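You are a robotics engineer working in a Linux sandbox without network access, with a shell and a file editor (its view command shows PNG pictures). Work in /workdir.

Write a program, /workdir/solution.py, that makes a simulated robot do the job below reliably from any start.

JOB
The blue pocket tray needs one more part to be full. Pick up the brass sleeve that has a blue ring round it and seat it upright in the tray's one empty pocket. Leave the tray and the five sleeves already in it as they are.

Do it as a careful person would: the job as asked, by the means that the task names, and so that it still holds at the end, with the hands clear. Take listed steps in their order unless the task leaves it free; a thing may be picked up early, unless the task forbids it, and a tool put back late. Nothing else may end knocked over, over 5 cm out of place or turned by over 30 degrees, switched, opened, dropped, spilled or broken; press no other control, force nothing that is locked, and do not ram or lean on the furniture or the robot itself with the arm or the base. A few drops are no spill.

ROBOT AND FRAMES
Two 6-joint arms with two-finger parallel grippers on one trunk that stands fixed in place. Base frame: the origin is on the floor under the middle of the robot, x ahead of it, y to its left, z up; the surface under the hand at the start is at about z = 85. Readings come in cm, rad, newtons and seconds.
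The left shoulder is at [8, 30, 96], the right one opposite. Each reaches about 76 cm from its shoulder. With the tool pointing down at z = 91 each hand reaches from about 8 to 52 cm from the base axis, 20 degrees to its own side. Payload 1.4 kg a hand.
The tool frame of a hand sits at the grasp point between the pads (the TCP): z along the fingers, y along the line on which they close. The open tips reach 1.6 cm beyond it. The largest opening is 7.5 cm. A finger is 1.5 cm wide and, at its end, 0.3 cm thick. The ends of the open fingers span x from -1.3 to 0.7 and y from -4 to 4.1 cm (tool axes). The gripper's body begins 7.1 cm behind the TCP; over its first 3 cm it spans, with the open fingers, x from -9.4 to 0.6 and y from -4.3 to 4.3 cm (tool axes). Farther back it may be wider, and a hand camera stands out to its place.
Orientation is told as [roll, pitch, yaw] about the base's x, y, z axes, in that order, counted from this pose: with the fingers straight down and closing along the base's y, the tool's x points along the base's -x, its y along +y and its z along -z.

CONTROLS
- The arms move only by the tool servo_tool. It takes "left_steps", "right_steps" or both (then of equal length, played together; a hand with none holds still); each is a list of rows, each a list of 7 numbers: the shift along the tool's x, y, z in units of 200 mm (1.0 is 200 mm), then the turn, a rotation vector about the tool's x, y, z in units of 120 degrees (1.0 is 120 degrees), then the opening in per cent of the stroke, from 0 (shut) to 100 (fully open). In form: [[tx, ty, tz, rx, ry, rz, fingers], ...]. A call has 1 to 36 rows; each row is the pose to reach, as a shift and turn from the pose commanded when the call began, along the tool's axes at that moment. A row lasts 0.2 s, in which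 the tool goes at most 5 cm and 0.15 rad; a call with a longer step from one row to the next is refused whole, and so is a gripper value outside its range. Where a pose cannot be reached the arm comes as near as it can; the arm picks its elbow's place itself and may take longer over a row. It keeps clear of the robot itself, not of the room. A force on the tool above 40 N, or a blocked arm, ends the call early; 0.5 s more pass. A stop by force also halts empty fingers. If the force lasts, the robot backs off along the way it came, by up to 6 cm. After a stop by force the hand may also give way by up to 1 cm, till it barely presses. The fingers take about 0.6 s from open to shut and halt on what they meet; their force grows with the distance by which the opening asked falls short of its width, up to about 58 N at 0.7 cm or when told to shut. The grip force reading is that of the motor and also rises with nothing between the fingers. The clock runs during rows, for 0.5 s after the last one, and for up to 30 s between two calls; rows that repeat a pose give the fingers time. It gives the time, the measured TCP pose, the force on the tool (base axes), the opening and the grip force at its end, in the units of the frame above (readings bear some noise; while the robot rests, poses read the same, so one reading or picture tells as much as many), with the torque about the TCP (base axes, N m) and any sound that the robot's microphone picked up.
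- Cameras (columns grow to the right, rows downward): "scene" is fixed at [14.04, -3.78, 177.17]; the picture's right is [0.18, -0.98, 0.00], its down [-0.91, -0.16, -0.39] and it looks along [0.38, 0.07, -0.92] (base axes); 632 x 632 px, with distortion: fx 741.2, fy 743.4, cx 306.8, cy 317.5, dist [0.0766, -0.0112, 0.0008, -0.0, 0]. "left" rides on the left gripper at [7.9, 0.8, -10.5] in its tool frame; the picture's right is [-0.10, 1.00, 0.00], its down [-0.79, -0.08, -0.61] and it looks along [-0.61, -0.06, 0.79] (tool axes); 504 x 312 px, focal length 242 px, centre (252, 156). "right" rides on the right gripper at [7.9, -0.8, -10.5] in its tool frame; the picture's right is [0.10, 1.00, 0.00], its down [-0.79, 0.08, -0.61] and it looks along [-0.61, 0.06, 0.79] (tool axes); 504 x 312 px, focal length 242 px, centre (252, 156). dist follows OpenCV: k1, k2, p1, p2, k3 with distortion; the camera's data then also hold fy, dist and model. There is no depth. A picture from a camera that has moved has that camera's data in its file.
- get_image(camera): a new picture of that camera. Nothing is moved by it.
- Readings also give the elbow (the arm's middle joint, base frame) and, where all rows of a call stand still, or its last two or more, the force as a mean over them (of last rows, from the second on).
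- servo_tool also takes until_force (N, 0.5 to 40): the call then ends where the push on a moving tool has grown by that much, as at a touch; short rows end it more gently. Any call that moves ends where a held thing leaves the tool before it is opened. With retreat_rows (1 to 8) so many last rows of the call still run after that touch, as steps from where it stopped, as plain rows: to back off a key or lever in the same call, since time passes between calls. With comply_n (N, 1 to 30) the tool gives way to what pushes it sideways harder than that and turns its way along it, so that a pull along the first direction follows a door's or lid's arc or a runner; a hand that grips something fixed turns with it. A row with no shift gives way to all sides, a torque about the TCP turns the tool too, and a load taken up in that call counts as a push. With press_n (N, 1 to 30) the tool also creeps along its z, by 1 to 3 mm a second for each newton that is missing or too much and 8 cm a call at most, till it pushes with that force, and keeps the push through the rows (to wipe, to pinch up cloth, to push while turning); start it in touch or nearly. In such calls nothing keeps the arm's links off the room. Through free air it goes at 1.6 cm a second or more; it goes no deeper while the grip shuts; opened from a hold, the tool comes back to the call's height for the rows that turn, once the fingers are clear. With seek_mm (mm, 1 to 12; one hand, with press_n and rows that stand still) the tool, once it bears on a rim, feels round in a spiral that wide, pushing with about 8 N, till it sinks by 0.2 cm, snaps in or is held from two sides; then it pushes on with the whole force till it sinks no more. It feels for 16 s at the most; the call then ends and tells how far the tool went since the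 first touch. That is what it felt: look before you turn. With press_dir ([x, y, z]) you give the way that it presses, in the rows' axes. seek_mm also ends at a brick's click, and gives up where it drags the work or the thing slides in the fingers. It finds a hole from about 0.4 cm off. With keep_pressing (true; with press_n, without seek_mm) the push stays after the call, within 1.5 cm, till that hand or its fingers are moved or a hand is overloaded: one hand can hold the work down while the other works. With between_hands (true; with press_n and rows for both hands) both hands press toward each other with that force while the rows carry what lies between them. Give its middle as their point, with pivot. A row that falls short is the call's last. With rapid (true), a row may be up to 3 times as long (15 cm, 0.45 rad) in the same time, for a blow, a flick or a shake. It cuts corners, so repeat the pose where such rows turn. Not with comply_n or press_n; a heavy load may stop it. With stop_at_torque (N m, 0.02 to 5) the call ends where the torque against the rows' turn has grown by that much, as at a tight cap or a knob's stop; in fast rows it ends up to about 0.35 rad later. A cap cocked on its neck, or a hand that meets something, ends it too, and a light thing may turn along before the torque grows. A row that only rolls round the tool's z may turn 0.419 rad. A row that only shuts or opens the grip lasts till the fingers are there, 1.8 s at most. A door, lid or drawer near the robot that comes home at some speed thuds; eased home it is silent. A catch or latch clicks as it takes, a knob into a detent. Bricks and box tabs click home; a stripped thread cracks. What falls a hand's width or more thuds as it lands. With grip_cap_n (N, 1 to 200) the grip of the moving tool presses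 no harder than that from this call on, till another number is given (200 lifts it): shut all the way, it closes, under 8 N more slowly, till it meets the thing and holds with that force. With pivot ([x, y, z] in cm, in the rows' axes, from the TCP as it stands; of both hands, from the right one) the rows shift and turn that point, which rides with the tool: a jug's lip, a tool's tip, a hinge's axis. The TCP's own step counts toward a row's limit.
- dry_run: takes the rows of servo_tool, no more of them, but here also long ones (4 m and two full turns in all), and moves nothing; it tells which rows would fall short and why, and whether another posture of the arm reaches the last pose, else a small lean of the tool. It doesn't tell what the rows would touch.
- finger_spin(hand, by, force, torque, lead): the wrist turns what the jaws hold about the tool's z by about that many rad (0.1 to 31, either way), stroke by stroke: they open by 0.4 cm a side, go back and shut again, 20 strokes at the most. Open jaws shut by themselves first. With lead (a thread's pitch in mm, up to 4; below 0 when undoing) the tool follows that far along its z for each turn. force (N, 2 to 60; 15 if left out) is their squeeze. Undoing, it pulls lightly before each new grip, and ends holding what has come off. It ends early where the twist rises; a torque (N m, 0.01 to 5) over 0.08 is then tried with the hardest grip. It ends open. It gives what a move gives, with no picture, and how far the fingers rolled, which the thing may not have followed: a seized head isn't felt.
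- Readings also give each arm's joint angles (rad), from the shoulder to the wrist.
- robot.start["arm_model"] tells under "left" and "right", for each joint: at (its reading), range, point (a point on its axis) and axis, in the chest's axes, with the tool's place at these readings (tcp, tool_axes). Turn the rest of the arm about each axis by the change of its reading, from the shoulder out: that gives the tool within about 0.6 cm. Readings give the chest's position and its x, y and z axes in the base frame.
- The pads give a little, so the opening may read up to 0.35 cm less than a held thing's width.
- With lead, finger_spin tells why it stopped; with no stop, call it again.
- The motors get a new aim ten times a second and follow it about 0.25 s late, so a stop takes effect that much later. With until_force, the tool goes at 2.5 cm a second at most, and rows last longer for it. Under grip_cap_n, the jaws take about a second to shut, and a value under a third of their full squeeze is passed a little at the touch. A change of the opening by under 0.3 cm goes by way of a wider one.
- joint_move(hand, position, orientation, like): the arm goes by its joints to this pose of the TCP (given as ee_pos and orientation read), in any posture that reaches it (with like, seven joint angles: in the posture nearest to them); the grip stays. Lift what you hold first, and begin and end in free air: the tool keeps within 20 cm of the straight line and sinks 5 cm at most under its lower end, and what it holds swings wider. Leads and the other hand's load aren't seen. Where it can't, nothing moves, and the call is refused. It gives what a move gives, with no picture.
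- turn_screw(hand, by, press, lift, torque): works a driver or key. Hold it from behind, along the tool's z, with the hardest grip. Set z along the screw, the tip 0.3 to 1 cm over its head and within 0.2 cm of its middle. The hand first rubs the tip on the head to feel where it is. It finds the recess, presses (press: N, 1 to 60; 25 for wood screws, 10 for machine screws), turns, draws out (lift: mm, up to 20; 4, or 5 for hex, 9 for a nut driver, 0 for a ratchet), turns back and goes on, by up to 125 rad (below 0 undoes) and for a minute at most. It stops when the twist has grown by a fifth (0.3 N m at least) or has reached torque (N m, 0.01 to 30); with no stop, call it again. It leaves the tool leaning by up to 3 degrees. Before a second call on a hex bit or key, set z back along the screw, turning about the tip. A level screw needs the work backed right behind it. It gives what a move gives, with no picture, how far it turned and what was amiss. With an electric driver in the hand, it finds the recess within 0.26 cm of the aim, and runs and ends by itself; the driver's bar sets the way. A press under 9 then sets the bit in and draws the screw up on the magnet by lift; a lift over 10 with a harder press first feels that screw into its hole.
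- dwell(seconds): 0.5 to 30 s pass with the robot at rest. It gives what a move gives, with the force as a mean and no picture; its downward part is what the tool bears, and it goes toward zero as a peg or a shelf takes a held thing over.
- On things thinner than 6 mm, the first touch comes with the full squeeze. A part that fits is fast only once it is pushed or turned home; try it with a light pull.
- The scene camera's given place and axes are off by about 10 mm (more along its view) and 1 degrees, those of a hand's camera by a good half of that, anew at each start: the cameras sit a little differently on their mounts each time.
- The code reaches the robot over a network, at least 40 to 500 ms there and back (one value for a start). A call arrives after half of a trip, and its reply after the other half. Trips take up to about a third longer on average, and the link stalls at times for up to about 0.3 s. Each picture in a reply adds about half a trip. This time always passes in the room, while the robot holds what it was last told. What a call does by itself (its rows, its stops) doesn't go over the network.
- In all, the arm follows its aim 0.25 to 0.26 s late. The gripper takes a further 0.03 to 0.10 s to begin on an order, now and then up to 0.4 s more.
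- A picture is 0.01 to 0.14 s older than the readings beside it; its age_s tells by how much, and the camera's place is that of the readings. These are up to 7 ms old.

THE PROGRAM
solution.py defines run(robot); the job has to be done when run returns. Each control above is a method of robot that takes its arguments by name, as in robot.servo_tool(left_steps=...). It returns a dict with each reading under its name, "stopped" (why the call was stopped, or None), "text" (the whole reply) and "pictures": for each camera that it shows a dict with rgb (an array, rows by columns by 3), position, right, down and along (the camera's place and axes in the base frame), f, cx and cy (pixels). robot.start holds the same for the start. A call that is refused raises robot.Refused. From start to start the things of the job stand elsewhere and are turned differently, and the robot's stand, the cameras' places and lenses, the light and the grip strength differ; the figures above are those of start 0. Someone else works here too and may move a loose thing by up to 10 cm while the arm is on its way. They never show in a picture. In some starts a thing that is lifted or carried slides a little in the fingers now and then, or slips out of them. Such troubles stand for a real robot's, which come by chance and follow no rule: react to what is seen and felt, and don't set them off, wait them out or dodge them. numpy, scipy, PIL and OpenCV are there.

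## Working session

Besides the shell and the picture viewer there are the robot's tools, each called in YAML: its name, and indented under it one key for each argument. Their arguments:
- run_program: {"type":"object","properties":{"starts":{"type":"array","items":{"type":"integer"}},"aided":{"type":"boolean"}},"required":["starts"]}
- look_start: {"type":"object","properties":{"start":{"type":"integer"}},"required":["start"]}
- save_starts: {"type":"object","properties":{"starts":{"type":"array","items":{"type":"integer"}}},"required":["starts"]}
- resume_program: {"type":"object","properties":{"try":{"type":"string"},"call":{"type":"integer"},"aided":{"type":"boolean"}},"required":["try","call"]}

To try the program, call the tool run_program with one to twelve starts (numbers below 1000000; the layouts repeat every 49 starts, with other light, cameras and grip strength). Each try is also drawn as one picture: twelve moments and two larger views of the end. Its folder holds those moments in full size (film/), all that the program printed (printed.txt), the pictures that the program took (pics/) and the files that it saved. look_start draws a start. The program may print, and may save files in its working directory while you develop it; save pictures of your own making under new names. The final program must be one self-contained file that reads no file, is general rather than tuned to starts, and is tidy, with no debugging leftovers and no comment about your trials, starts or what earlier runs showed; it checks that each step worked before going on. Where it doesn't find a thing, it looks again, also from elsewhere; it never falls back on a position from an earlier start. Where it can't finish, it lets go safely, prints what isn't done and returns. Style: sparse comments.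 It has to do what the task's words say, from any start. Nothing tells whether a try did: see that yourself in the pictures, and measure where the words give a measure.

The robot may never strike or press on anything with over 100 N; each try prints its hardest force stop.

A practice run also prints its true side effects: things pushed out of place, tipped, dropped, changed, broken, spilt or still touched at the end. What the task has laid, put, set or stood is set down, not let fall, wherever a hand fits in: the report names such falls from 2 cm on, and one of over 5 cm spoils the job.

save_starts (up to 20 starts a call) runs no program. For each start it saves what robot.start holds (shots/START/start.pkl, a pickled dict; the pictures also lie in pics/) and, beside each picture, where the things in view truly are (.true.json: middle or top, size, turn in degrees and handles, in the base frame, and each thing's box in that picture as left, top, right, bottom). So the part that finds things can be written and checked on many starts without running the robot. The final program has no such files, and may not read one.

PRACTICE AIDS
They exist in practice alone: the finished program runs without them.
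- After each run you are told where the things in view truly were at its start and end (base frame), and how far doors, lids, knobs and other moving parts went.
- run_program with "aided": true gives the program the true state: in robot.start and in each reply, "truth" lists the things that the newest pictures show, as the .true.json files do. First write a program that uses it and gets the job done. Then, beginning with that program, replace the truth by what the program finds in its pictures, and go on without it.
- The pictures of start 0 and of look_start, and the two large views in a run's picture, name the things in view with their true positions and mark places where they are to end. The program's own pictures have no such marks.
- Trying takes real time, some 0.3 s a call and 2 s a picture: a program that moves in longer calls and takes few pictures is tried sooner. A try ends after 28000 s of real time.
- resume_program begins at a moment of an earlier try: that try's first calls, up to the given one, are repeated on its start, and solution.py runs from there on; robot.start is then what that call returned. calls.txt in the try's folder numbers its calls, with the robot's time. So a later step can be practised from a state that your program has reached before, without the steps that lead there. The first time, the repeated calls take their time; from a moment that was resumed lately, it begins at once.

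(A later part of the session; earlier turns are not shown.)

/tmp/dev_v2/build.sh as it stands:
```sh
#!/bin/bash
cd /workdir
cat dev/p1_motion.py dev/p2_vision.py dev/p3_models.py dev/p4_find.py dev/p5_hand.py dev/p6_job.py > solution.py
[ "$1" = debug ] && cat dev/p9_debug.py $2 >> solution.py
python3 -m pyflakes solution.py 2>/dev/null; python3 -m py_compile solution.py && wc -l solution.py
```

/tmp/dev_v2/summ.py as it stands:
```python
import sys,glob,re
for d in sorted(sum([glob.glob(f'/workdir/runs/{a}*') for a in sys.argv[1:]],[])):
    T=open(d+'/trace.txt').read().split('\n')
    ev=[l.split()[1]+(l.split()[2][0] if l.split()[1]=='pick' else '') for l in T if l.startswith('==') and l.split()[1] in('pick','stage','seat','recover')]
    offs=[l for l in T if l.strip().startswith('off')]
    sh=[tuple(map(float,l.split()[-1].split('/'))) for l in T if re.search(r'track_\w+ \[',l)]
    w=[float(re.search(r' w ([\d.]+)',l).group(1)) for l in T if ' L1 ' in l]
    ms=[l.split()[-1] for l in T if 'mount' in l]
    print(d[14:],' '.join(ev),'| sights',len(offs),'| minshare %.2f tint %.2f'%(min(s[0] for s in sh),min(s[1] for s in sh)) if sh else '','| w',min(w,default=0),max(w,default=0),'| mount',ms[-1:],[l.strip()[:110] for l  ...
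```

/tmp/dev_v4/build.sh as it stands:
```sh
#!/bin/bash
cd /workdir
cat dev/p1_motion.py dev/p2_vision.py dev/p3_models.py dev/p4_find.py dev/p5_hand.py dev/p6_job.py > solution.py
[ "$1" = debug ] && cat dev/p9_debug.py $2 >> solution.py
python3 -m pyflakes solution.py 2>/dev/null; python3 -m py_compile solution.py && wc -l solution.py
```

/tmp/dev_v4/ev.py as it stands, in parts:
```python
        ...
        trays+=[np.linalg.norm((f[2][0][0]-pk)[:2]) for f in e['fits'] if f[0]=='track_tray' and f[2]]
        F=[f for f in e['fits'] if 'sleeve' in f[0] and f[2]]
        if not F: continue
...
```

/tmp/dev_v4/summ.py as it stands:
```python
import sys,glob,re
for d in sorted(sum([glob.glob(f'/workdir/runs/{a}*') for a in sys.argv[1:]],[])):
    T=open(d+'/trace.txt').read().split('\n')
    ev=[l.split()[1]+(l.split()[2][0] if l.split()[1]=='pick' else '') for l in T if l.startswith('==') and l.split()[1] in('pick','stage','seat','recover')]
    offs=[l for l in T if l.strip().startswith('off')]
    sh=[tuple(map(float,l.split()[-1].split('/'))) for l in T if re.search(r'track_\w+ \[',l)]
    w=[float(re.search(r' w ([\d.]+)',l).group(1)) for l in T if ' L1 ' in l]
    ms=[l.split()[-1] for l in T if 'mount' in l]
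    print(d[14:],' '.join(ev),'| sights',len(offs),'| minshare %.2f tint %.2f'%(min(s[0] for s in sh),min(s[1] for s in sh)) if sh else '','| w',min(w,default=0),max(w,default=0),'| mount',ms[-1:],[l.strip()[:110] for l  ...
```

run_program:
  starts: [626,628,632,612,616,624,595,599,611,622,633,634]

```text
start 626: the program ran to its end; ended at 162 s after 72 calls; force stops 0; side effects: none; picture: runs/029_start626/film.png
truly, at the start (base frame, cm): blue-ringed brass sleeve middle [70.0, -14.0, 88.2], turned 106.0 degrees; front middle pocket top [60.1, 11.6, 85.6], turned -90.0 degrees; turned brass sleeve middle [60.1, 19.1, 88.9], turned -90.0 degrees; turned brass sleeve middle [67.9, 19.1, 88.9], turned -74.0 degrees; pocket tray middle [64.0, 11.6, 85.8], turned -90.0 degrees; turned brass sleeve middle [60.1, 4.1, 88.9], turned -90.0 degrees; turned brass sleeve middle [67.9, 11.6, 88.9], turned -90.0 degrees; turned brass sleeve middle [67.9, 4.1, 88.9], turned -27.0 degrees
truly, at the end (base frame, cm): blue-ringed brass sleeve middle [60.2, 11.6, 88.8], turned 154.0 degrees; front middle pocket top [60.1, 11.6, 85.6], turned -90.0 degrees; turned brass sleeve middle [60.1, 19.1, 88.9], turned -90.0 degrees; turned brass sleeve middle [67.9, 19.1, 88.9], turned -74.0 degrees; pocket tray middle [64.0, 11.6, 85.8], turned -90.0 degrees; turned brass sleeve middle [60.1, 4.1, 88.9], turned -90.0 degrees; turned brass sleeve middle [67.9, 11.6, 88.9], turned -90.0 degrees
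truly, parts that move: parts scale tare button slides from 0 (shut) to 2 (open) mm: -0 at the start, -0 to -0 on the way, -0 at the end; gauge plunger slides from 0 (shut) to 52 (open) mm: -0 at the start, -0 to -0 on the way, -0 at the end; ram out button slides from 0 (shut) to 4 (open) mm: -0 at the start, -0 to -0 on the way, -0 at the end; ram back button slides from 0 (shut) to 4 (open) mm: -0 at the start, -0 to -0 on the way, -0 at the end; slide out button slides from 0 (shut) to 4 (open) mm: -0 at the start, -0 to -0 on the way, -0 at the end; counter reset button slides from 0 (shut) to 4 (open) mm: -0 at the start, -0 to -0 on the way, -0 at the end; feeder emergency stop slides from 0 (shut) to 8 (open) mm: 0 at the start, 0 to 0 on the way, 0 at the end; clamp release button slides from 0 (shut) to 4 (open) mm: -0 at the start, -0 to -0 on the way, -0 at the end
The sleeve is seated in the pocket.

start 628: the program ran to its end; ended at 156 s after 72 calls; force stops 0; side effects: none; picture: runs/029_start628/film.png
truly, at the start (base frame, cm): blue-ringed brass sleeve middle [77.0, -9.0, 88.2], turned -83.0 degrees; front middle pocket top [55.1, 16.4, 85.6], turned -90.0 degrees; turned brass sleeve middle [55.1, 23.9, 88.9], turned -90.0 degrees; pocket tray middle [59.0, 16.4, 85.8], turned -90.0 degrees; turned brass sleeve middle [62.9, 23.9, 88.9], turned -74.0 degrees; turned brass sleeve middle [55.1, 8.9, 88.9], turned -90.0 degrees; turned brass sleeve middle [62.9, 16.4, 88.9], turned -90.0 degrees; turned brass sleeve middle [62.9, 8.9, 88.9], turned -27.0 degrees; cleaning cloth middle [81.0, -22.0, 85.3], its own corners [[74.3, -16.1, 85.1], [74.2, -16.7, 85.3], [74.6, -16.6, 85.4], [74.9, -16.2, 85.6]], 27% lying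 open; parts scale tare button middle [72.9, -0.1, 86.9], slid to -0.0 (shut 0.0, open 0.2)
truly, at the end (base frame, cm): blue-ringed brass sleeve middle [55.1, 16.4, 88.8], turned -46.0 degrees; front middle pocket top [55.1, 16.4, 85.6], turned -90.0 degrees; turned brass sleeve middle [55.1, 23.9, 88.9], turned -90.0 degrees; turned brass sleeve middle [62.9, 23.9, 88.9], turned -74.0 degrees; turned brass sleeve middle [55.1, 8.9, 88.9], turned -90.0 degrees; pocket tray middle [59.0, 16.4, 85.8], turned -90.0 degrees; turned brass sleeve middle [62.9, 16.4, 88.9], turned -90.0 degrees; turned brass sleeve middle [62.9, 8.9, 88.9], turned -27.0 degrees
truly, parts that move: parts scale tare button slides from 0 (shut) to 2 (open) mm: -0 at the start, -0 to -0 on the way, -0 at the end; ram back button slides from 0 (shut) to 4 (open) mm: -0 at the start, -0 to -0 on the way, -0 at the end; ram out button slides from 0 (shut) to 4 (open) mm: -0 at the start, -0 to -0 on the way, -0 at the end; feeder emergency stop slides from 0 (shut) to 8 (open) mm: 0 at the start, 0 to 0 on the way, 0 at the end; slide back button slides from 0 (shut) to 4 (open) mm: -0 at the start, -0 to -0 on the way, -0 at the end; cycle start button slides from 0 (shut) to 4 (open) mm: -0 at the start, -0 to -0 on the way, -0 at the end; slide out button slides from 0 (shut) to 4 (open) mm: -0 at the start, -0 to -0 on the way, -0 at the end; clamp release button slides from 0 (shut) to 4 (open) mm: -0 at the start, -0 to -0 on the way, -0 at the end
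The sleeve is seated in the pocket.

start 632: the program ran to its end; ended at 135 s after 64 calls; force stops 0; side effects: none; picture: runs/029_start632/film.png
truly, at the start (base frame, cm): blue-ringed brass sleeve middle [64.4, -10.9, 88.2], turned -86.0 degrees; front middle pocket top [53.5, 15.0, 85.6], turned -90.0 degrees; turned brass sleeve middle [53.5, 22.5, 88.9], turned -90.0 degrees; turned brass sleeve middle [61.3, 22.5, 88.9], turned -74.0 degrees; pocket tray middle [57.4, 15.0, 85.8], turned -90.0 degrees; turned brass sleeve middle [61.3, 15.0, 88.9], turned -90.0 degrees; turned brass sleeve middle [53.5, 7.5, 88.9], turned -90.0 degrees; turned brass sleeve middle [61.3, 7.5, 88.9], turned -27.0 degrees; parts scale tare button middle [71.3, -1.5, 86.9], slid to -0.0 (shut 0.0, open 0.2)
truly, at the end (base frame, cm): blue-ringed brass sleeve middle [53.5, 14.9, 88.8], turned -43.0 degrees; front middle pocket top [53.5, 15.0, 85.6], turned -90.0 degrees; turned brass sleeve middle [53.5, 22.5, 88.9], turned -90.0 degrees; turned brass sleeve middle [61.3, 22.5, 88.9], turned -74.0 degrees; pocket tray middle [57.4, 15.0, 85.8], turned -90.0 degrees; turned brass sleeve middle [53.5, 7.5, 88.9], turned -90.0 degrees; turned brass sleeve middle [61.3, 15.0, 88.9], turned -90.0 degrees; turned brass sleeve middle [61.3, 7.5, 88.9], turned -27.0 degrees
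truly, parts that move: parts scale tare button slides from 0 (shut) to 2 (open) mm: -0 at the start, -0 to -0 on the way, -0 at the end; gauge plunger slides from 0 (shut) to 52 (open) mm: -0 at the start, -0 to -0 on the way, -0 at the end; ram out button slides from 0 (shut) to 4 (open) mm: -0 at the start, -0 to -0 on the way, -0 at the end; ram back button slides from 0 (shut) to 4 (open) mm: -0 at the start, -0 to -0 on the way, -0 at the end; slide out button slides from 0 (shut) to 4 (open) mm: -0 at the start, -0 to -0 on the way, -0 at the end; feeder emergency stop slides from 0 (shut) to 8 (open) mm: 0 at the start, 0 to 0 on the way, 0 at the end
The sleeve is seated in the pocket.

start 612: the program ran to its end; ended at 163 s after 70 calls; force stops 0; side effects: none; picture: runs/029_start612/film.png
truly, at the start (base frame, cm): blue-ringed brass sleeve middle [52.3, -15.5, 88.2], turned -12.0 degrees; front middle pocket top [52.1, 15.0, 85.6], turned -90.0 degrees; turned brass sleeve middle [52.1, 22.5, 88.9], turned -90.0 degrees; turned brass sleeve middle [59.9, 22.5, 88.9], turned -74.0 degrees; pocket tray middle [56.0, 15.0, 85.8], turned -90.0 degrees; turned brass sleeve middle [59.9, 15.0, 88.9], turned -90.0 degrees; turned brass sleeve middle [52.1, 7.5, 88.9], turned -90.0 degrees; turned brass sleeve middle [59.9, 7.5, 88.9], turned -27.0 degrees; parts scale tare button middle [69.9, -1.5, 86.9], slid to -0.0 (shut 0.0, open 0.2)
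truly, at the end (base frame, cm): blue-ringed brass sleeve middle [52.3, 15.0, 88.8], turned 39.0 degrees; front middle pocket top [52.1, 15.0, 85.6], turned -90.0 degrees; turned brass sleeve middle [52.1, 22.5, 88.9], turned -90.0 degrees; turned brass sleeve middle [59.9, 22.5, 88.9], turned -74.0 degrees; pocket tray middle [56.0, 15.0, 85.8], turned -90.0 degrees; turned brass sleeve middle [52.1, 7.5, 88.9], turned -90.0 degrees; turned brass sleeve middle [59.9, 15.0, 88.9], turned -90.0 degrees; turned brass sleeve middle [59.9, 7.5, 88.9], turned -27.0 degrees
truly, parts that move: parts scale tare button slides from 0 (shut) to 2 (open) mm: -0 at the start, -0 to -0 on the way, -0 at the end; gauge plunger slides from 0 (shut) to 52 (open) mm: -0 at the start, -0 to -0 on the way, -0 at the end
The sleeve is seated in the pocket.

start 616: the program ran to its end; ended at 78 s after 42 calls; force stops 0; side effects: none; picture: runs/029_start616/film.png
truly, at the start (base frame, cm): blue-ringed brass sleeve middle [52.3, 7.7, 88.2], turned 128.0 degrees; front middle pocket top [50.1, 25.6, 85.6], turned -90.0 degrees; turned brass sleeve middle [50.1, 33.1, 88.9], turned -90.0 degrees; pocket tray middle [54.0, 25.6, 85.8], turned -90.0 degrees; turned brass sleeve middle [50.1, 18.1, 88.9], turned -90.0 degrees; turned brass sleeve middle [57.9, 33.1, 88.9], turned -74.0 degrees; turned brass sleeve middle [57.9, 25.6, 88.9], turned -90.0 degrees; turned brass sleeve middle [57.9, 18.1, 88.9], turned -27.0 degrees; parts scale tare button middle [67.9, 9.1, 86.9], slid to -0.0 (shut 0.0, open 0.2); parts scale middle [76.5, 14.6, 85.9], turned -90.0 degrees; cleaning cloth middle [76.0, -12.0, 85.3], its own corners [[69.3, -6.1, 85.1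], [69.2, -6.7, 85.3], [69.6, -6.6, 85.4], [69.9, -6.2, 85.6]], 27% lying open; spanner middle [69.5, -57.0, 85.4], turned -86.0 degrees
truly, at the end (base frame, cm): blue-ringed brass sleeve middle [50.3, 25.6, 88.8], turned 132.0 degrees; front middle pocket top [50.1, 25.6, 85.6], turned -90.0 degrees; turned brass sleeve middle [50.1, 33.1, 88.9], turned -90.0 degrees; turned brass sleeve middle [50.1, 18.1, 88.9], turned -90.0 degrees; pocket tray middle [54.0, 25.6, 85.8], turned -90.0 degrees; turned brass sleeve middle [57.9, 33.1, 88.9], turned -74.0 degrees; turned brass sleeve middle [57.9, 25.6, 88.9], turned -90.0 degrees; turned brass sleeve middle [57.9, 18.1, 88.9], turned -27.0 degrees; offcut tin middle [71.0, -43.5, 88.0], turned -90.0 degrees
truly, parts that move: parts scale tare button slides from 0 (shut) to 2 (open) mm: -0 at the start, -0 to -0 on the way, -0 at the end; slide out button slides from 0 (shut) to 4 (open) mm: -0 at the start, -0 to -0 on the way, -0 at the end; slide back button slides from 0 (shut) to 4 (open) mm: -0 at the start, -0 to -0 on the way, -0 at the end; ram back button slides from 0 (shut) to 4 (open) mm: -0 at the start, -0 to -0 on the way, -0 at the end; clamp button slides from 0 (shut) to 4 (open) mm: -0 at the start, -0 to -0 on the way, -0 at the end
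The sleeve is seated in the pocket.

start 624: the program ran to its end; ended at 74 s after 38 calls; force stops 0; side effects: none; picture: runs/029_start624/film.png
truly, at the start (base frame, cm): blue-ringed brass sleeve middle [44.6, 3.1, 88.2], turned -142.0 degrees; front middle pocket top [50.1, 20.0, 85.6], turned -90.0 degrees; turned brass sleeve middle [50.1, 27.5, 88.9], turned -90.0 degrees; pocket tray middle [54.0, 20.0, 85.8], turned -90.0 degrees; turned brass sleeve middle [57.9, 27.5, 88.9], turned -74.0 degrees; turned brass sleeve middle [50.1, 12.5, 88.9], turned -90.0 degrees; turned brass sleeve middle [57.9, 20.0, 88.9], turned -90.0 degrees; turned brass sleeve middle [57.9, 12.5, 88.9], turned -27.0 degrees; cleaning cloth middle [76.0, -22.0, 85.3], its own corners [[69.3, -16.1, 85.1], [69.2, -16.7, 85.3], [69.6, -16.6, 85.4], [69.9, -16.2, 85.6]], 27% lying open; parts scale tare button middle [67.9, 3.5, 86.9], slid to -0.0 (shut 0.0, open 0.2); offcut tin middle [71.0, -53.5, 88.0], turned -90.0 degrees; brass offcut middle [71.0, -53.5, 85.7], turned -90.0 degrees; brass offcut middle [73.0, -53.9, 85.7], turned -82.0 degrees; brass sleeve middle [72.5, 56.0, 88.3], turned 145.0 degrees; parts scale middle [76.5, 9.0, 85.9], turned -90.0 degrees
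truly, at the end (base frame, cm): blue-ringed brass sleeve middle [50.3, 19.9, 88.8], turned -108.0 degrees; front middle pocket top [50.1, 20.0, 85.6], turned -90.0 degrees; turned brass sleeve middle [50.1, 27.5, 88.9], turned -90.0 degrees; turned brass sleeve middle [50.1, 12.5, 88.9], turned -90.0 degrees; turned brass sleeve middle [57.9, 27.5, 88.9], turned -74.0 degrees; pocket tray middle [54.0, 20.0, 85.8], turned -90.0 degrees; turned brass sleeve middle [57.9, 20.0, 88.9], turned -90.0 degrees; turned brass sleeve middle [57.9, 12.5, 88.9], turned -27.0 degrees
truly, parts that move: parts scale tare button slides from 0 (shut) to 2 (open) mm: -0 at the start, -0 to -0 on the way, -0 at the end; slide back button slides from 0 (shut) to 4 (open) mm: -0 at the start, -0 to -0 on the way, -0 at the end
The sleeve is seated in the pocket.

start 595: the program ran to its end; ended at 130 s after 63 calls; force stops 0; side effects: none; picture: runs/029_start595/film.png
truly, at the start (base frame, cm): blue-ringed brass sleeve middle [66.9, -0.5, 88.2], turned 145.0 degrees; front middle pocket top [60.1, 24.5, 85.6], turned -90.0 degrees; turned brass sleeve middle [60.1, 32.0, 88.9], turned -90.0 degrees; turned brass sleeve middle [60.1, 17.0, 88.9], turned -90.0 degrees; pocket tray middle [64.0, 24.5, 85.8], turned -90.0 degrees; turned brass sleeve middle [67.9, 32.0, 88.9], turned -74.0 degrees; turned brass sleeve middle [67.9, 24.5, 88.9], turned -90.0 degrees; turned brass sleeve middle [67.9, 17.0, 88.9], turned -27.0 degrees; parts scale tare button middle [77.9, 8.0, 86.9], slid to -0.0 (shut 0.0, open 0.2)
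truly, at the end (base frame, cm): blue-ringed brass sleeve middle [60.2, 24.4, 88.8], turned 166.0 degrees; front middle pocket top [60.1, 24.5, 85.6], turned -90.0 degrees; turned brass sleeve middle [60.1, 32.0, 88.9], turned -90.0 degrees; turned brass sleeve middle [60.1, 17.0, 88.9], turned -90.0 degrees; pocket tray middle [64.0, 24.5, 85.8], turned -90.0 degrees; turned brass sleeve middle [67.9, 32.0, 88.9], turned -74.0 degrees; turned brass sleeve middle [67.9, 24.5, 88.9], turned -90.0 degrees; turned brass sleeve middle [67.9, 17.0, 88.9], turned -27.0 degrees
truly, parts that move: parts scale tare button slides from 0 (shut) to 2 (open) mm: -0 at the start, -0 to -0 on the way, -0 at the end; slide out button slides from 0 (shut) to 4 (open) mm: -0 at the start, -0 to -0 on the way, -0 at the end; slide back button slides from 0 (shut) to 4 (open) mm: -0 at the start, -0 to -0 on the way, -0 at the end; ram back button slides from 0 (shut) to 4 (open) mm: -0 at the start, -0 to -0 on the way, -0 at the end; ram out button slides from 0 (shut) to 4 (open) mm: -0 at the start, -0 to -0 on the way, -0 at the end; clamp button slides from 0 (shut) to 4 (open) mm: -0 at the start, -0 to -0 on the way, -0 at the end
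The sleeve is seated in the pocket.

start 599: the program ran to its end; ended at 84 s after 38 calls; force stops 0; side effects: none; picture: runs/029_start599/film.png
truly, at the start (base frame, cm): blue-ringed brass sleeve middle [60.8, -3.4, 88.2], turned 103.0 degrees; front middle pocket top [60.1, 21.2, 85.6], turned -90.0 degrees; turned brass sleeve middle [60.1, 28.7, 88.9], turned -90.0 degrees; pocket tray middle [64.0, 21.2, 85.8], turned -90.0 degrees; turned brass sleeve middle [60.1, 13.7, 88.9], turned -90.0 degrees; turned brass sleeve middle [67.9, 28.7, 88.9], turned -74.0 degrees; turned brass sleeve middle [67.9, 21.2, 88.9], turned -90.0 degrees; turned brass sleeve middle [67.9, 13.7, 88.9], turned -27.0 degrees
truly, at the end (base frame, cm): blue-ringed brass sleeve middle [60.2, 21.1, 88.8], turned 136.0 degrees; front middle pocket top [60.1, 21.2, 85.6], turned -90.0 degrees; turned brass sleeve middle [60.1, 28.7, 88.9], turned -90.0 degrees; turned brass sleeve middle [60.1, 13.7, 88.9], turned -90.0 degrees; pocket tray middle [64.0, 21.2, 85.8], turned -90.0 degrees; turned brass sleeve middle [67.9, 28.7, 88.9], turned -74.0 degrees; turned brass sleeve middle [67.9, 21.2, 88.9], turned -90.0 degrees; turned brass sleeve middle [67.9, 13.7, 88.9], turned -27.0 degrees
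truly, parts that move: parts scale tare button slides from 0 (shut) to 2 (open) mm: -0 at the start, -0 to -0 on the way, -0 at the end; slide out button slides from 0 (shut) to 4 (open) mm: -0 at the start, -0 to -0 on the way, -0 at the end; ram back button slides from 0 (shut) to 4 (open) mm: -0 at the start, -0 to -0 on the way, -0 at the end; slide back button slides from 0 (shut) to 4 (open) mm: -0 at the start, -0 to -0 on the way, -0 at the end; ram out button slides from 0 (shut) to 4 (open) mm: -0 at the start, -0 to -0 on the way, -0 at the end; gauge plunger slides from 0 (shut) to 52 (open) mm: -0 at the start, -0 to -0 on the way, -0 at the end
The sleeve is seated in the pocket.

start 611: the program ran to its end; ended at 133 s after 66 calls; force stops 0; side effects: none; picture: runs/029_start611/film.png
truly, at the start (base frame, cm): blue-ringed brass sleeve middle [69.9, -5.3, 88.2], turned 47.0 degrees; front middle pocket top [55.1, 21.6, 85.6], turned -90.0 degrees; turned brass sleeve middle [55.1, 29.1, 88.9], turned -90.0 degrees; pocket tray middle [59.0, 21.6, 85.8], turned -90.0 degrees; turned brass sleeve middle [55.1, 14.1, 88.9], turned -90.0 degrees; turned brass sleeve middle [62.9, 29.1, 88.9], turned -74.0 degrees; turned brass sleeve middle [62.9, 21.6, 88.9], turned -90.0 degrees; turned brass sleeve middle [62.9, 14.1, 88.9], turned -27.0 degrees; offcut tin middle [76.0, -48.5, 88.0], turned -90.0 degrees; parts scale tare button middle [72.9, 5.1, 86.9], slid to -0.0 (shut 0.0, open 0.2); cleaning cloth middle [81.0, -17.0, 85.3], its own corners [[74.3, -11.1, 85.1], [74.2, -11.7, 85.3], [74.6, -11.6, 85.4], [74.9, -11.2, 85.6]], 27% lying open; gauge plunger middle [81.0, -36.0, 105.2], slid to -0.0 (shut 0.0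, open 5.2)
truly, at the end (base frame, cm): blue-ringed brass sleeve middle [55.2, 21.5, 88.8], turned 90.0 degrees; front middle pocket top [55.1, 21.6, 85.6], turned -90.0 degrees; turned brass sleeve middle [55.1, 29.1, 88.9], turned -90.0 degrees; turned brass sleeve middle [55.1, 14.1, 88.9], turned -90.0 degrees; pocket tray middle [59.0, 21.6, 85.8], turned -90.0 degrees; turned brass sleeve middle [62.9, 29.1, 88.9], turned -74.0 degrees; turned brass sleeve middle [62.9, 21.6, 88.9], turned -90.0 degrees; turned brass sleeve middle [62.9, 14.1, 88.9], turned -27.0 degrees
truly, parts that move: parts scale tare button slides from 0 (shut) to 2 (open) mm: -0 at the start, -0 to -0 on the way, -0 at the end; gauge plunger slides from 0 (shut) to 52 (open) mm: -0 at the start, -0 to -0 on the way, -0 at the end; ram back button slides from 0 (shut) to 4 (open) mm: -0 at the start, -0 to -0 on the way, -0 at the end; ram out button slides from 0 (shut) to 4 (open) mm: -0 at the start, -0 to -0 on the way, -0 at the end; slide out button slides from 0 (shut) to 4 (open) mm: -0 at the start, -0 to -0 on the way, -0 at the end; feeder emergency stop slides from 0 (shut) to 8 (open) mm: 0 at the start, 0 to 0 on the way, 0 at the end; slide back button slides from 0 (shut) to 4 (open) mm: -0 at the start, -0 to -0 on the way, -0 at the end; clamp release button slides from 0 (shut) to 4 (open) mm: -0 at the start, -0 to -0 on the way, -0 at the end
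The sleeve is seated in the pocket.

start 622: the program ran to its end; ended at 127 s after 64 calls; force stops 0; side effects: none; picture: runs/029_start622/film.png
truly, at the start (base frame, cm): blue-ringed brass sleeve middle [70.6, -15.4, 88.2], turned 63.0 degrees; front middle pocket top [55.1, 18.8, 85.6], turned -90.0 degrees; turned brass sleeve middle [55.1, 26.3, 88.9], turned -90.0 degrees; pocket tray middle [59.0, 18.8, 85.8], turned -90.0 degrees; turned brass sleeve middle [62.9, 26.3, 88.9], turned -74.0 degrees; turned brass sleeve middle [55.1, 11.3, 88.9], turned -90.0 degrees; turned brass sleeve middle [62.9, 18.8, 88.9], turned -90.0 degrees; turned brass sleeve middle [62.9, 11.3, 88.9], turned -27.0 degrees; cleaning cloth middle [81.0, -22.0, 85.3], its own corners [[74.3, -16.1, 85.1], [74.2, -16.7, 85.3], [74.6, -16.6, 85.4], [74.9, -16.2, 85.6]], 27% lying open; parts scale tare button middle [72.9, 2.3, 86.9], slid to -0.0 (shut 0.0, open 0.2); offcut tin middle [76.0, -53.5, 88.0], turned -90.0 degrees; brass offcut middle [76.0, -53.5, 85.7], turned -90.0 degrees
truly, at the end (base frame, cm): blue-ringed brass sleeve middle [55.1, 18.6, 88.8], turned 117.0 degrees; front middle pocket top [55.1, 18.8, 85.6], turned -90.0 degrees; turned brass sleeve middle [55.1, 26.3, 88.9], turned -90.0 degrees; turned brass sleeve middle [55.1, 11.3, 88.9], turned -90.0 degrees; pocket tray middle [59.0, 18.8, 85.8], turned -90.0 degrees; turned brass sleeve middle [62.9, 26.3, 88.9], turned -74.0 degrees; turned brass sleeve middle [62.9, 18.8, 88.9], turned -90.0 degrees; turned brass sleeve middle [62.9, 11.3, 88.9], turned -27.0 degrees
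truly, parts that move: parts scale tare button slides from 0 (shut) to 2 (open) mm: -0 at the start, -0 to -0 on the way, -0 at the end; gauge plunger slides from 0 (shut) to 52 (open) mm: -0 at the start, -0 to -0 on the way, -0 at the end; ram out button slides from 0 (shut) to 4 (open) mm: -0 at the start, -0 to -0 on the way, -0 at the end; ram back button slides from 0 (shut) to 4 (open) mm: -0 at the start, -0 to -0 on the way, -0 at the end; slide out button slides from 0 (shut) to 4 (open) mm: -0 at the start, -0 to -0 on the way, -0 at the end; slide back button slides from 0 (shut) to 4 (open) mm: -0 at the start, -0 to -0 on the way, -0 at the end; feeder emergency stop slides from 0 (shut) to 8 (open) mm: 0 at the start, 0 to 0 on the way, 0 at the end; counter reset button slides from 0 (shut) to 4 (open) mm: -0 at the start, -0 to -0 on the way, -0 at the end
The sleeve is seated in the pocket.

start 633: the program ran to its end; ended at 131 s after 64 calls; force stops 0; side effects: none; picture: runs/029_start633/film.png
truly, at the start (base frame, cm): blue-ringed brass sleeve middle [63.3, -20.4, 88.2], turned -64.0 degrees; front middle pocket top [55.1, 15.2, 85.6], turned -90.0 degrees; turned brass sleeve middle [55.1, 22.7, 88.9], turned -90.0 degrees; turned brass sleeve middle [62.9, 22.7, 88.9], turned -74.0 degrees; pocket tray middle [59.0, 15.2, 85.8], turned -90.0 degrees; turned brass sleeve middle [55.1, 7.7, 88.9], turned -90.0 degrees; turned brass sleeve middle [62.9, 15.2, 88.9], turned -90.0 degrees; turned brass sleeve middle [62.9, 7.7, 88.9], turned -27.0 degrees; cleaning cloth middle [81.0, -22.0, 85.3], its own corners [[74.3, -16.1, 85.1], [74.2, -16.7, 85.3], [74.6, -16.6, 85.4], [74.9, -16.2, 85.6]], 27% lying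 open; offcut tin middle [76.0, -53.5, 88.0], turned -90.0 degrees; parts scale tare button middle [72.9, -1.3, 86.9], slid to -0.0 (shut 0.0, open 0.2)
truly, at the end (base frame, cm): blue-ringed brass sleeve middle [55.3, 15.1, 88.8], turned -8.0 degrees; front middle pocket top [55.1, 15.2, 85.6], turned -90.0 degrees; turned brass sleeve middle [55.1, 22.7, 88.9], turned -90.0 degrees; turned brass sleeve middle [62.9, 22.7, 88.9], turned -74.0 degrees; pocket tray middle [59.0, 15.2, 85.8], turned -90.0 degrees; turned brass sleeve middle [55.1, 7.7, 88.9], turned -90.0 degrees; turned brass sleeve middle [62.9, 15.2, 88.9], turned -90.0 degrees; turned brass sleeve middle [62.9, 7.7, 88.9], turned -27.0 degrees
truly, parts that move: parts scale tare button slides from 0 (shut) to 2 (open) mm: -0 at the start, -0 to -0 on the way, -0 at the end; ram out button slides from 0 (shut) to 4 (open) mm: -0 at the start, -0 to -0 on the way, -0 at the end; feeder emergency stop slides from 0 (shut) to 8 (open) mm: 0 at the start, 0 to 0 on the way, 0 at the end; ram back button slides from 0 (shut) to 4 (open) mm: -0 at the start, -0 to -0 on the way, -0 at the end; gauge plunger slides from 0 (shut) to 52 (open) mm: -0 at the start, -0 to -0 on the way, -0 at the end; slide out button slides from 0 (shut) to 4 (open) mm: -0 at the start, -0 to -0 on the way, -0 at the end; slide back button slides from 0 (shut) to 4 (open) mm: -0 at the start, -0 to -0 on the way, -0 at the end
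The sleeve is seated in the pocket.

start 634: the program ran to its end; ended at 142 s after 64 calls; force stops 0; side effects: none; picture: runs/029_start634/film.png
truly, at the start (base frame, cm): blue-ringed brass sleeve middle [71.9, -11.2, 88.2], turned 109.0 degrees; front middle pocket top [56.4, 20.0, 85.6], turned -90.0 degrees; turned brass sleeve middle [56.4, 27.5, 88.9], turned -90.0 degrees; pocket tray middle [60.3, 20.0, 85.8], turned -90.0 degrees; turned brass sleeve middle [56.4, 12.5, 88.9], turned -90.0 degrees; turned brass sleeve middle [64.2, 27.5, 88.9], turned -74.0 degrees; turned brass sleeve middle [64.2, 20.0, 88.9], turned -90.0 degrees; turned brass sleeve middle [64.2, 12.5, 88.9], turned -27.0 degrees; parts scale tare button middle [74.2, 3.5, 86.9], slid to -0.0 (shut 0.0, open 0.2)
truly, at the end (base frame, cm): blue-ringed brass sleeve middle [56.6, 19.9, 88.8], turned 156.0 degrees; front middle pocket top [56.4, 20.0, 85.6], turned -90.0 degrees; turned brass sleeve middle [56.4, 27.5, 88.9], turned -90.0 degrees; turned brass sleeve middle [56.4, 12.5, 88.9], turned -90.0 degrees; pocket tray middle [60.3, 20.0, 85.8], turned -90.0 degrees; turned brass sleeve middle [64.2, 27.5, 88.9], turned -74.0 degrees; turned brass sleeve middle [64.2, 20.0, 88.9], turned -90.0 degrees; turned brass sleeve middle [64.2, 12.5, 88.9], turned -27.0 degrees
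truly, parts that move: parts scale tare button slides from 0 (shut) to 2 (open) mm: -0 at the start, -0 to -0 on the way, -0 at the end; gauge plunger slides from 0 (shut) to 52 (open) mm: -0 at the start, -0 to -0 on the way, -0 at the end; ram out button slides from 0 (shut) to 4 (open) mm: -0 at the start, -0 to -0 on the way, -0 at the end; feeder emergency stop slides from 0 (shut) to 8 (open) mm: 0 at the start, 0 to 0 on the way, 0 at the end; ram back button slides from 0 (shut) to 4 (open) mm: -0 at the start, -0 to -0 on the way, -0 at the end; slide out button slides from 0 (shut) to 4 (open) mm: -0 at the start, -0 to -0 on the way, -0 at the end
The sleeve is seated in the pocket.
```

```bash
cd /workdir; python3 dev/summ.py 029; sed -i "s/if 'sleeve' in f\[0\] and f\[2\]\]/if ('sleeve' in f[0] or 'held' in f[0]) and f[2]][::-1]/" dev/ev.py; python3 dev/ev.py 029; dev/build.sh; md5sum solution.py; tail -22 solution.py; grep -cE "pickle|truth|open\(" solution.py
```

```text
029_start595 pickl stage pickl seat | sights 4 | minshare 0.84 tint 0.61 | w 5.31 5.4 | mount ['0.86'] []
029_start599 pickl seat | sights 4 | minshare 0.83 tint 0.58 | w 5.31 5.31 | mount ['0.91'] []
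029_start611 pickr stage pickl seat | sights 4 | minshare 0.80 tint 0.59 | w 5.3 5.38 | mount ['0.88'] []
029_start612 pickr stage pickl seat | sights 6 | minshare 0.79 tint 0.62 | w 5.33 5.4 | mount ['0.86'] []
029_start616 pickl seat | sights 6 | minshare 0.82 tint 0.60 | w 5.3 5.36 | mount ['0.86'] []
029_start622 pickr stage pickl seat | sights 4 | minshare 0.83 tint 0.61 | w 5.31 5.4 | mount ['0.93'] []
029_start624 pickl seat | sights 4 | minshare 0.81 tint 0.62 | w 5.34 5.34 | mount ['0.84'] []
029_start626 pickr stage pickl seat | sights 8 | minshare 0.80 tint 0.59 | w 5.31 5.37 | mount ['0.85'] []
029_start628 pickr stage pickl seat | sights 7 | minshare 0.84 tint 0.59 | w 5.31 5.31 | mount ['0.88'] []
029_start632 pickr stage pickl seat | sights 4 | minshare 0.84 tint 0.60 | w 5.31 5.4 | mount ['0.88'] []
029_start633 pickr stage pickl seat | sights 4 | minshare 0.80 tint 0.61 | w 5.37 5.4 | mount ['0.86'] []
029_start634 pickr stage pickl seat | sights 4 | minshare 0.81 tint 0.57 | w 5.3 5.33 | mount ['0.88'] []
029_start595 pick off 1.3 tray off 1.2 []
029_start599 pick off 0.7 tray off 0.7 []
029_start611 pick off 0.7 tray off 0.6 ['#21:0.36cm/1.7deg']
029_start612 pick off 0.7 tray off 0.7 ['#20:0.33cm/0.5deg', '#21:0.27cm/0.5deg', '#26:0.18cm/4.2deg']
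029_start616 pick off 0.8 tray off 0.6 []
029_start622 pick off 0.9 tray off 0.9 []
029_start624 pick off 0.4 tray off 0.7 []
029_start626 pick off 0.4 tray off 1.0 ['#24:0.21cm/2.0deg']
029_start628 pick off 1.5 tray off 0.7 []
029_start632 pick off 0.5 tray off 0.6 []
029_start633 pick off 0.3 tray off 0.9 []
029_start634 pick off 0.6 tray off 0.6 ['#10:0.25cm/0.4deg']
1055 solution.py
672be646860decd1b17b85009fc724a4  solution.py
            if hand.stopped:
                hand.resync()
            hand.park()


def run(robot):
    job, troubled = Job(robot), False
    for _ in range(10):
        try:
            if troubled:
                job.recover()
            troubled = False
            if job.step():
                job.park()
                print('The sleeve is seated in the pocket.')
                return
        except (Trouble, robot.Refused) as trouble:
            print('Starting over:', trouble)
            troubled = True
    with suppress(Trouble, robot.Refused):
        job.recover()
    print('Not done: the ringed sleeve is not seated in the tray.')
0
```

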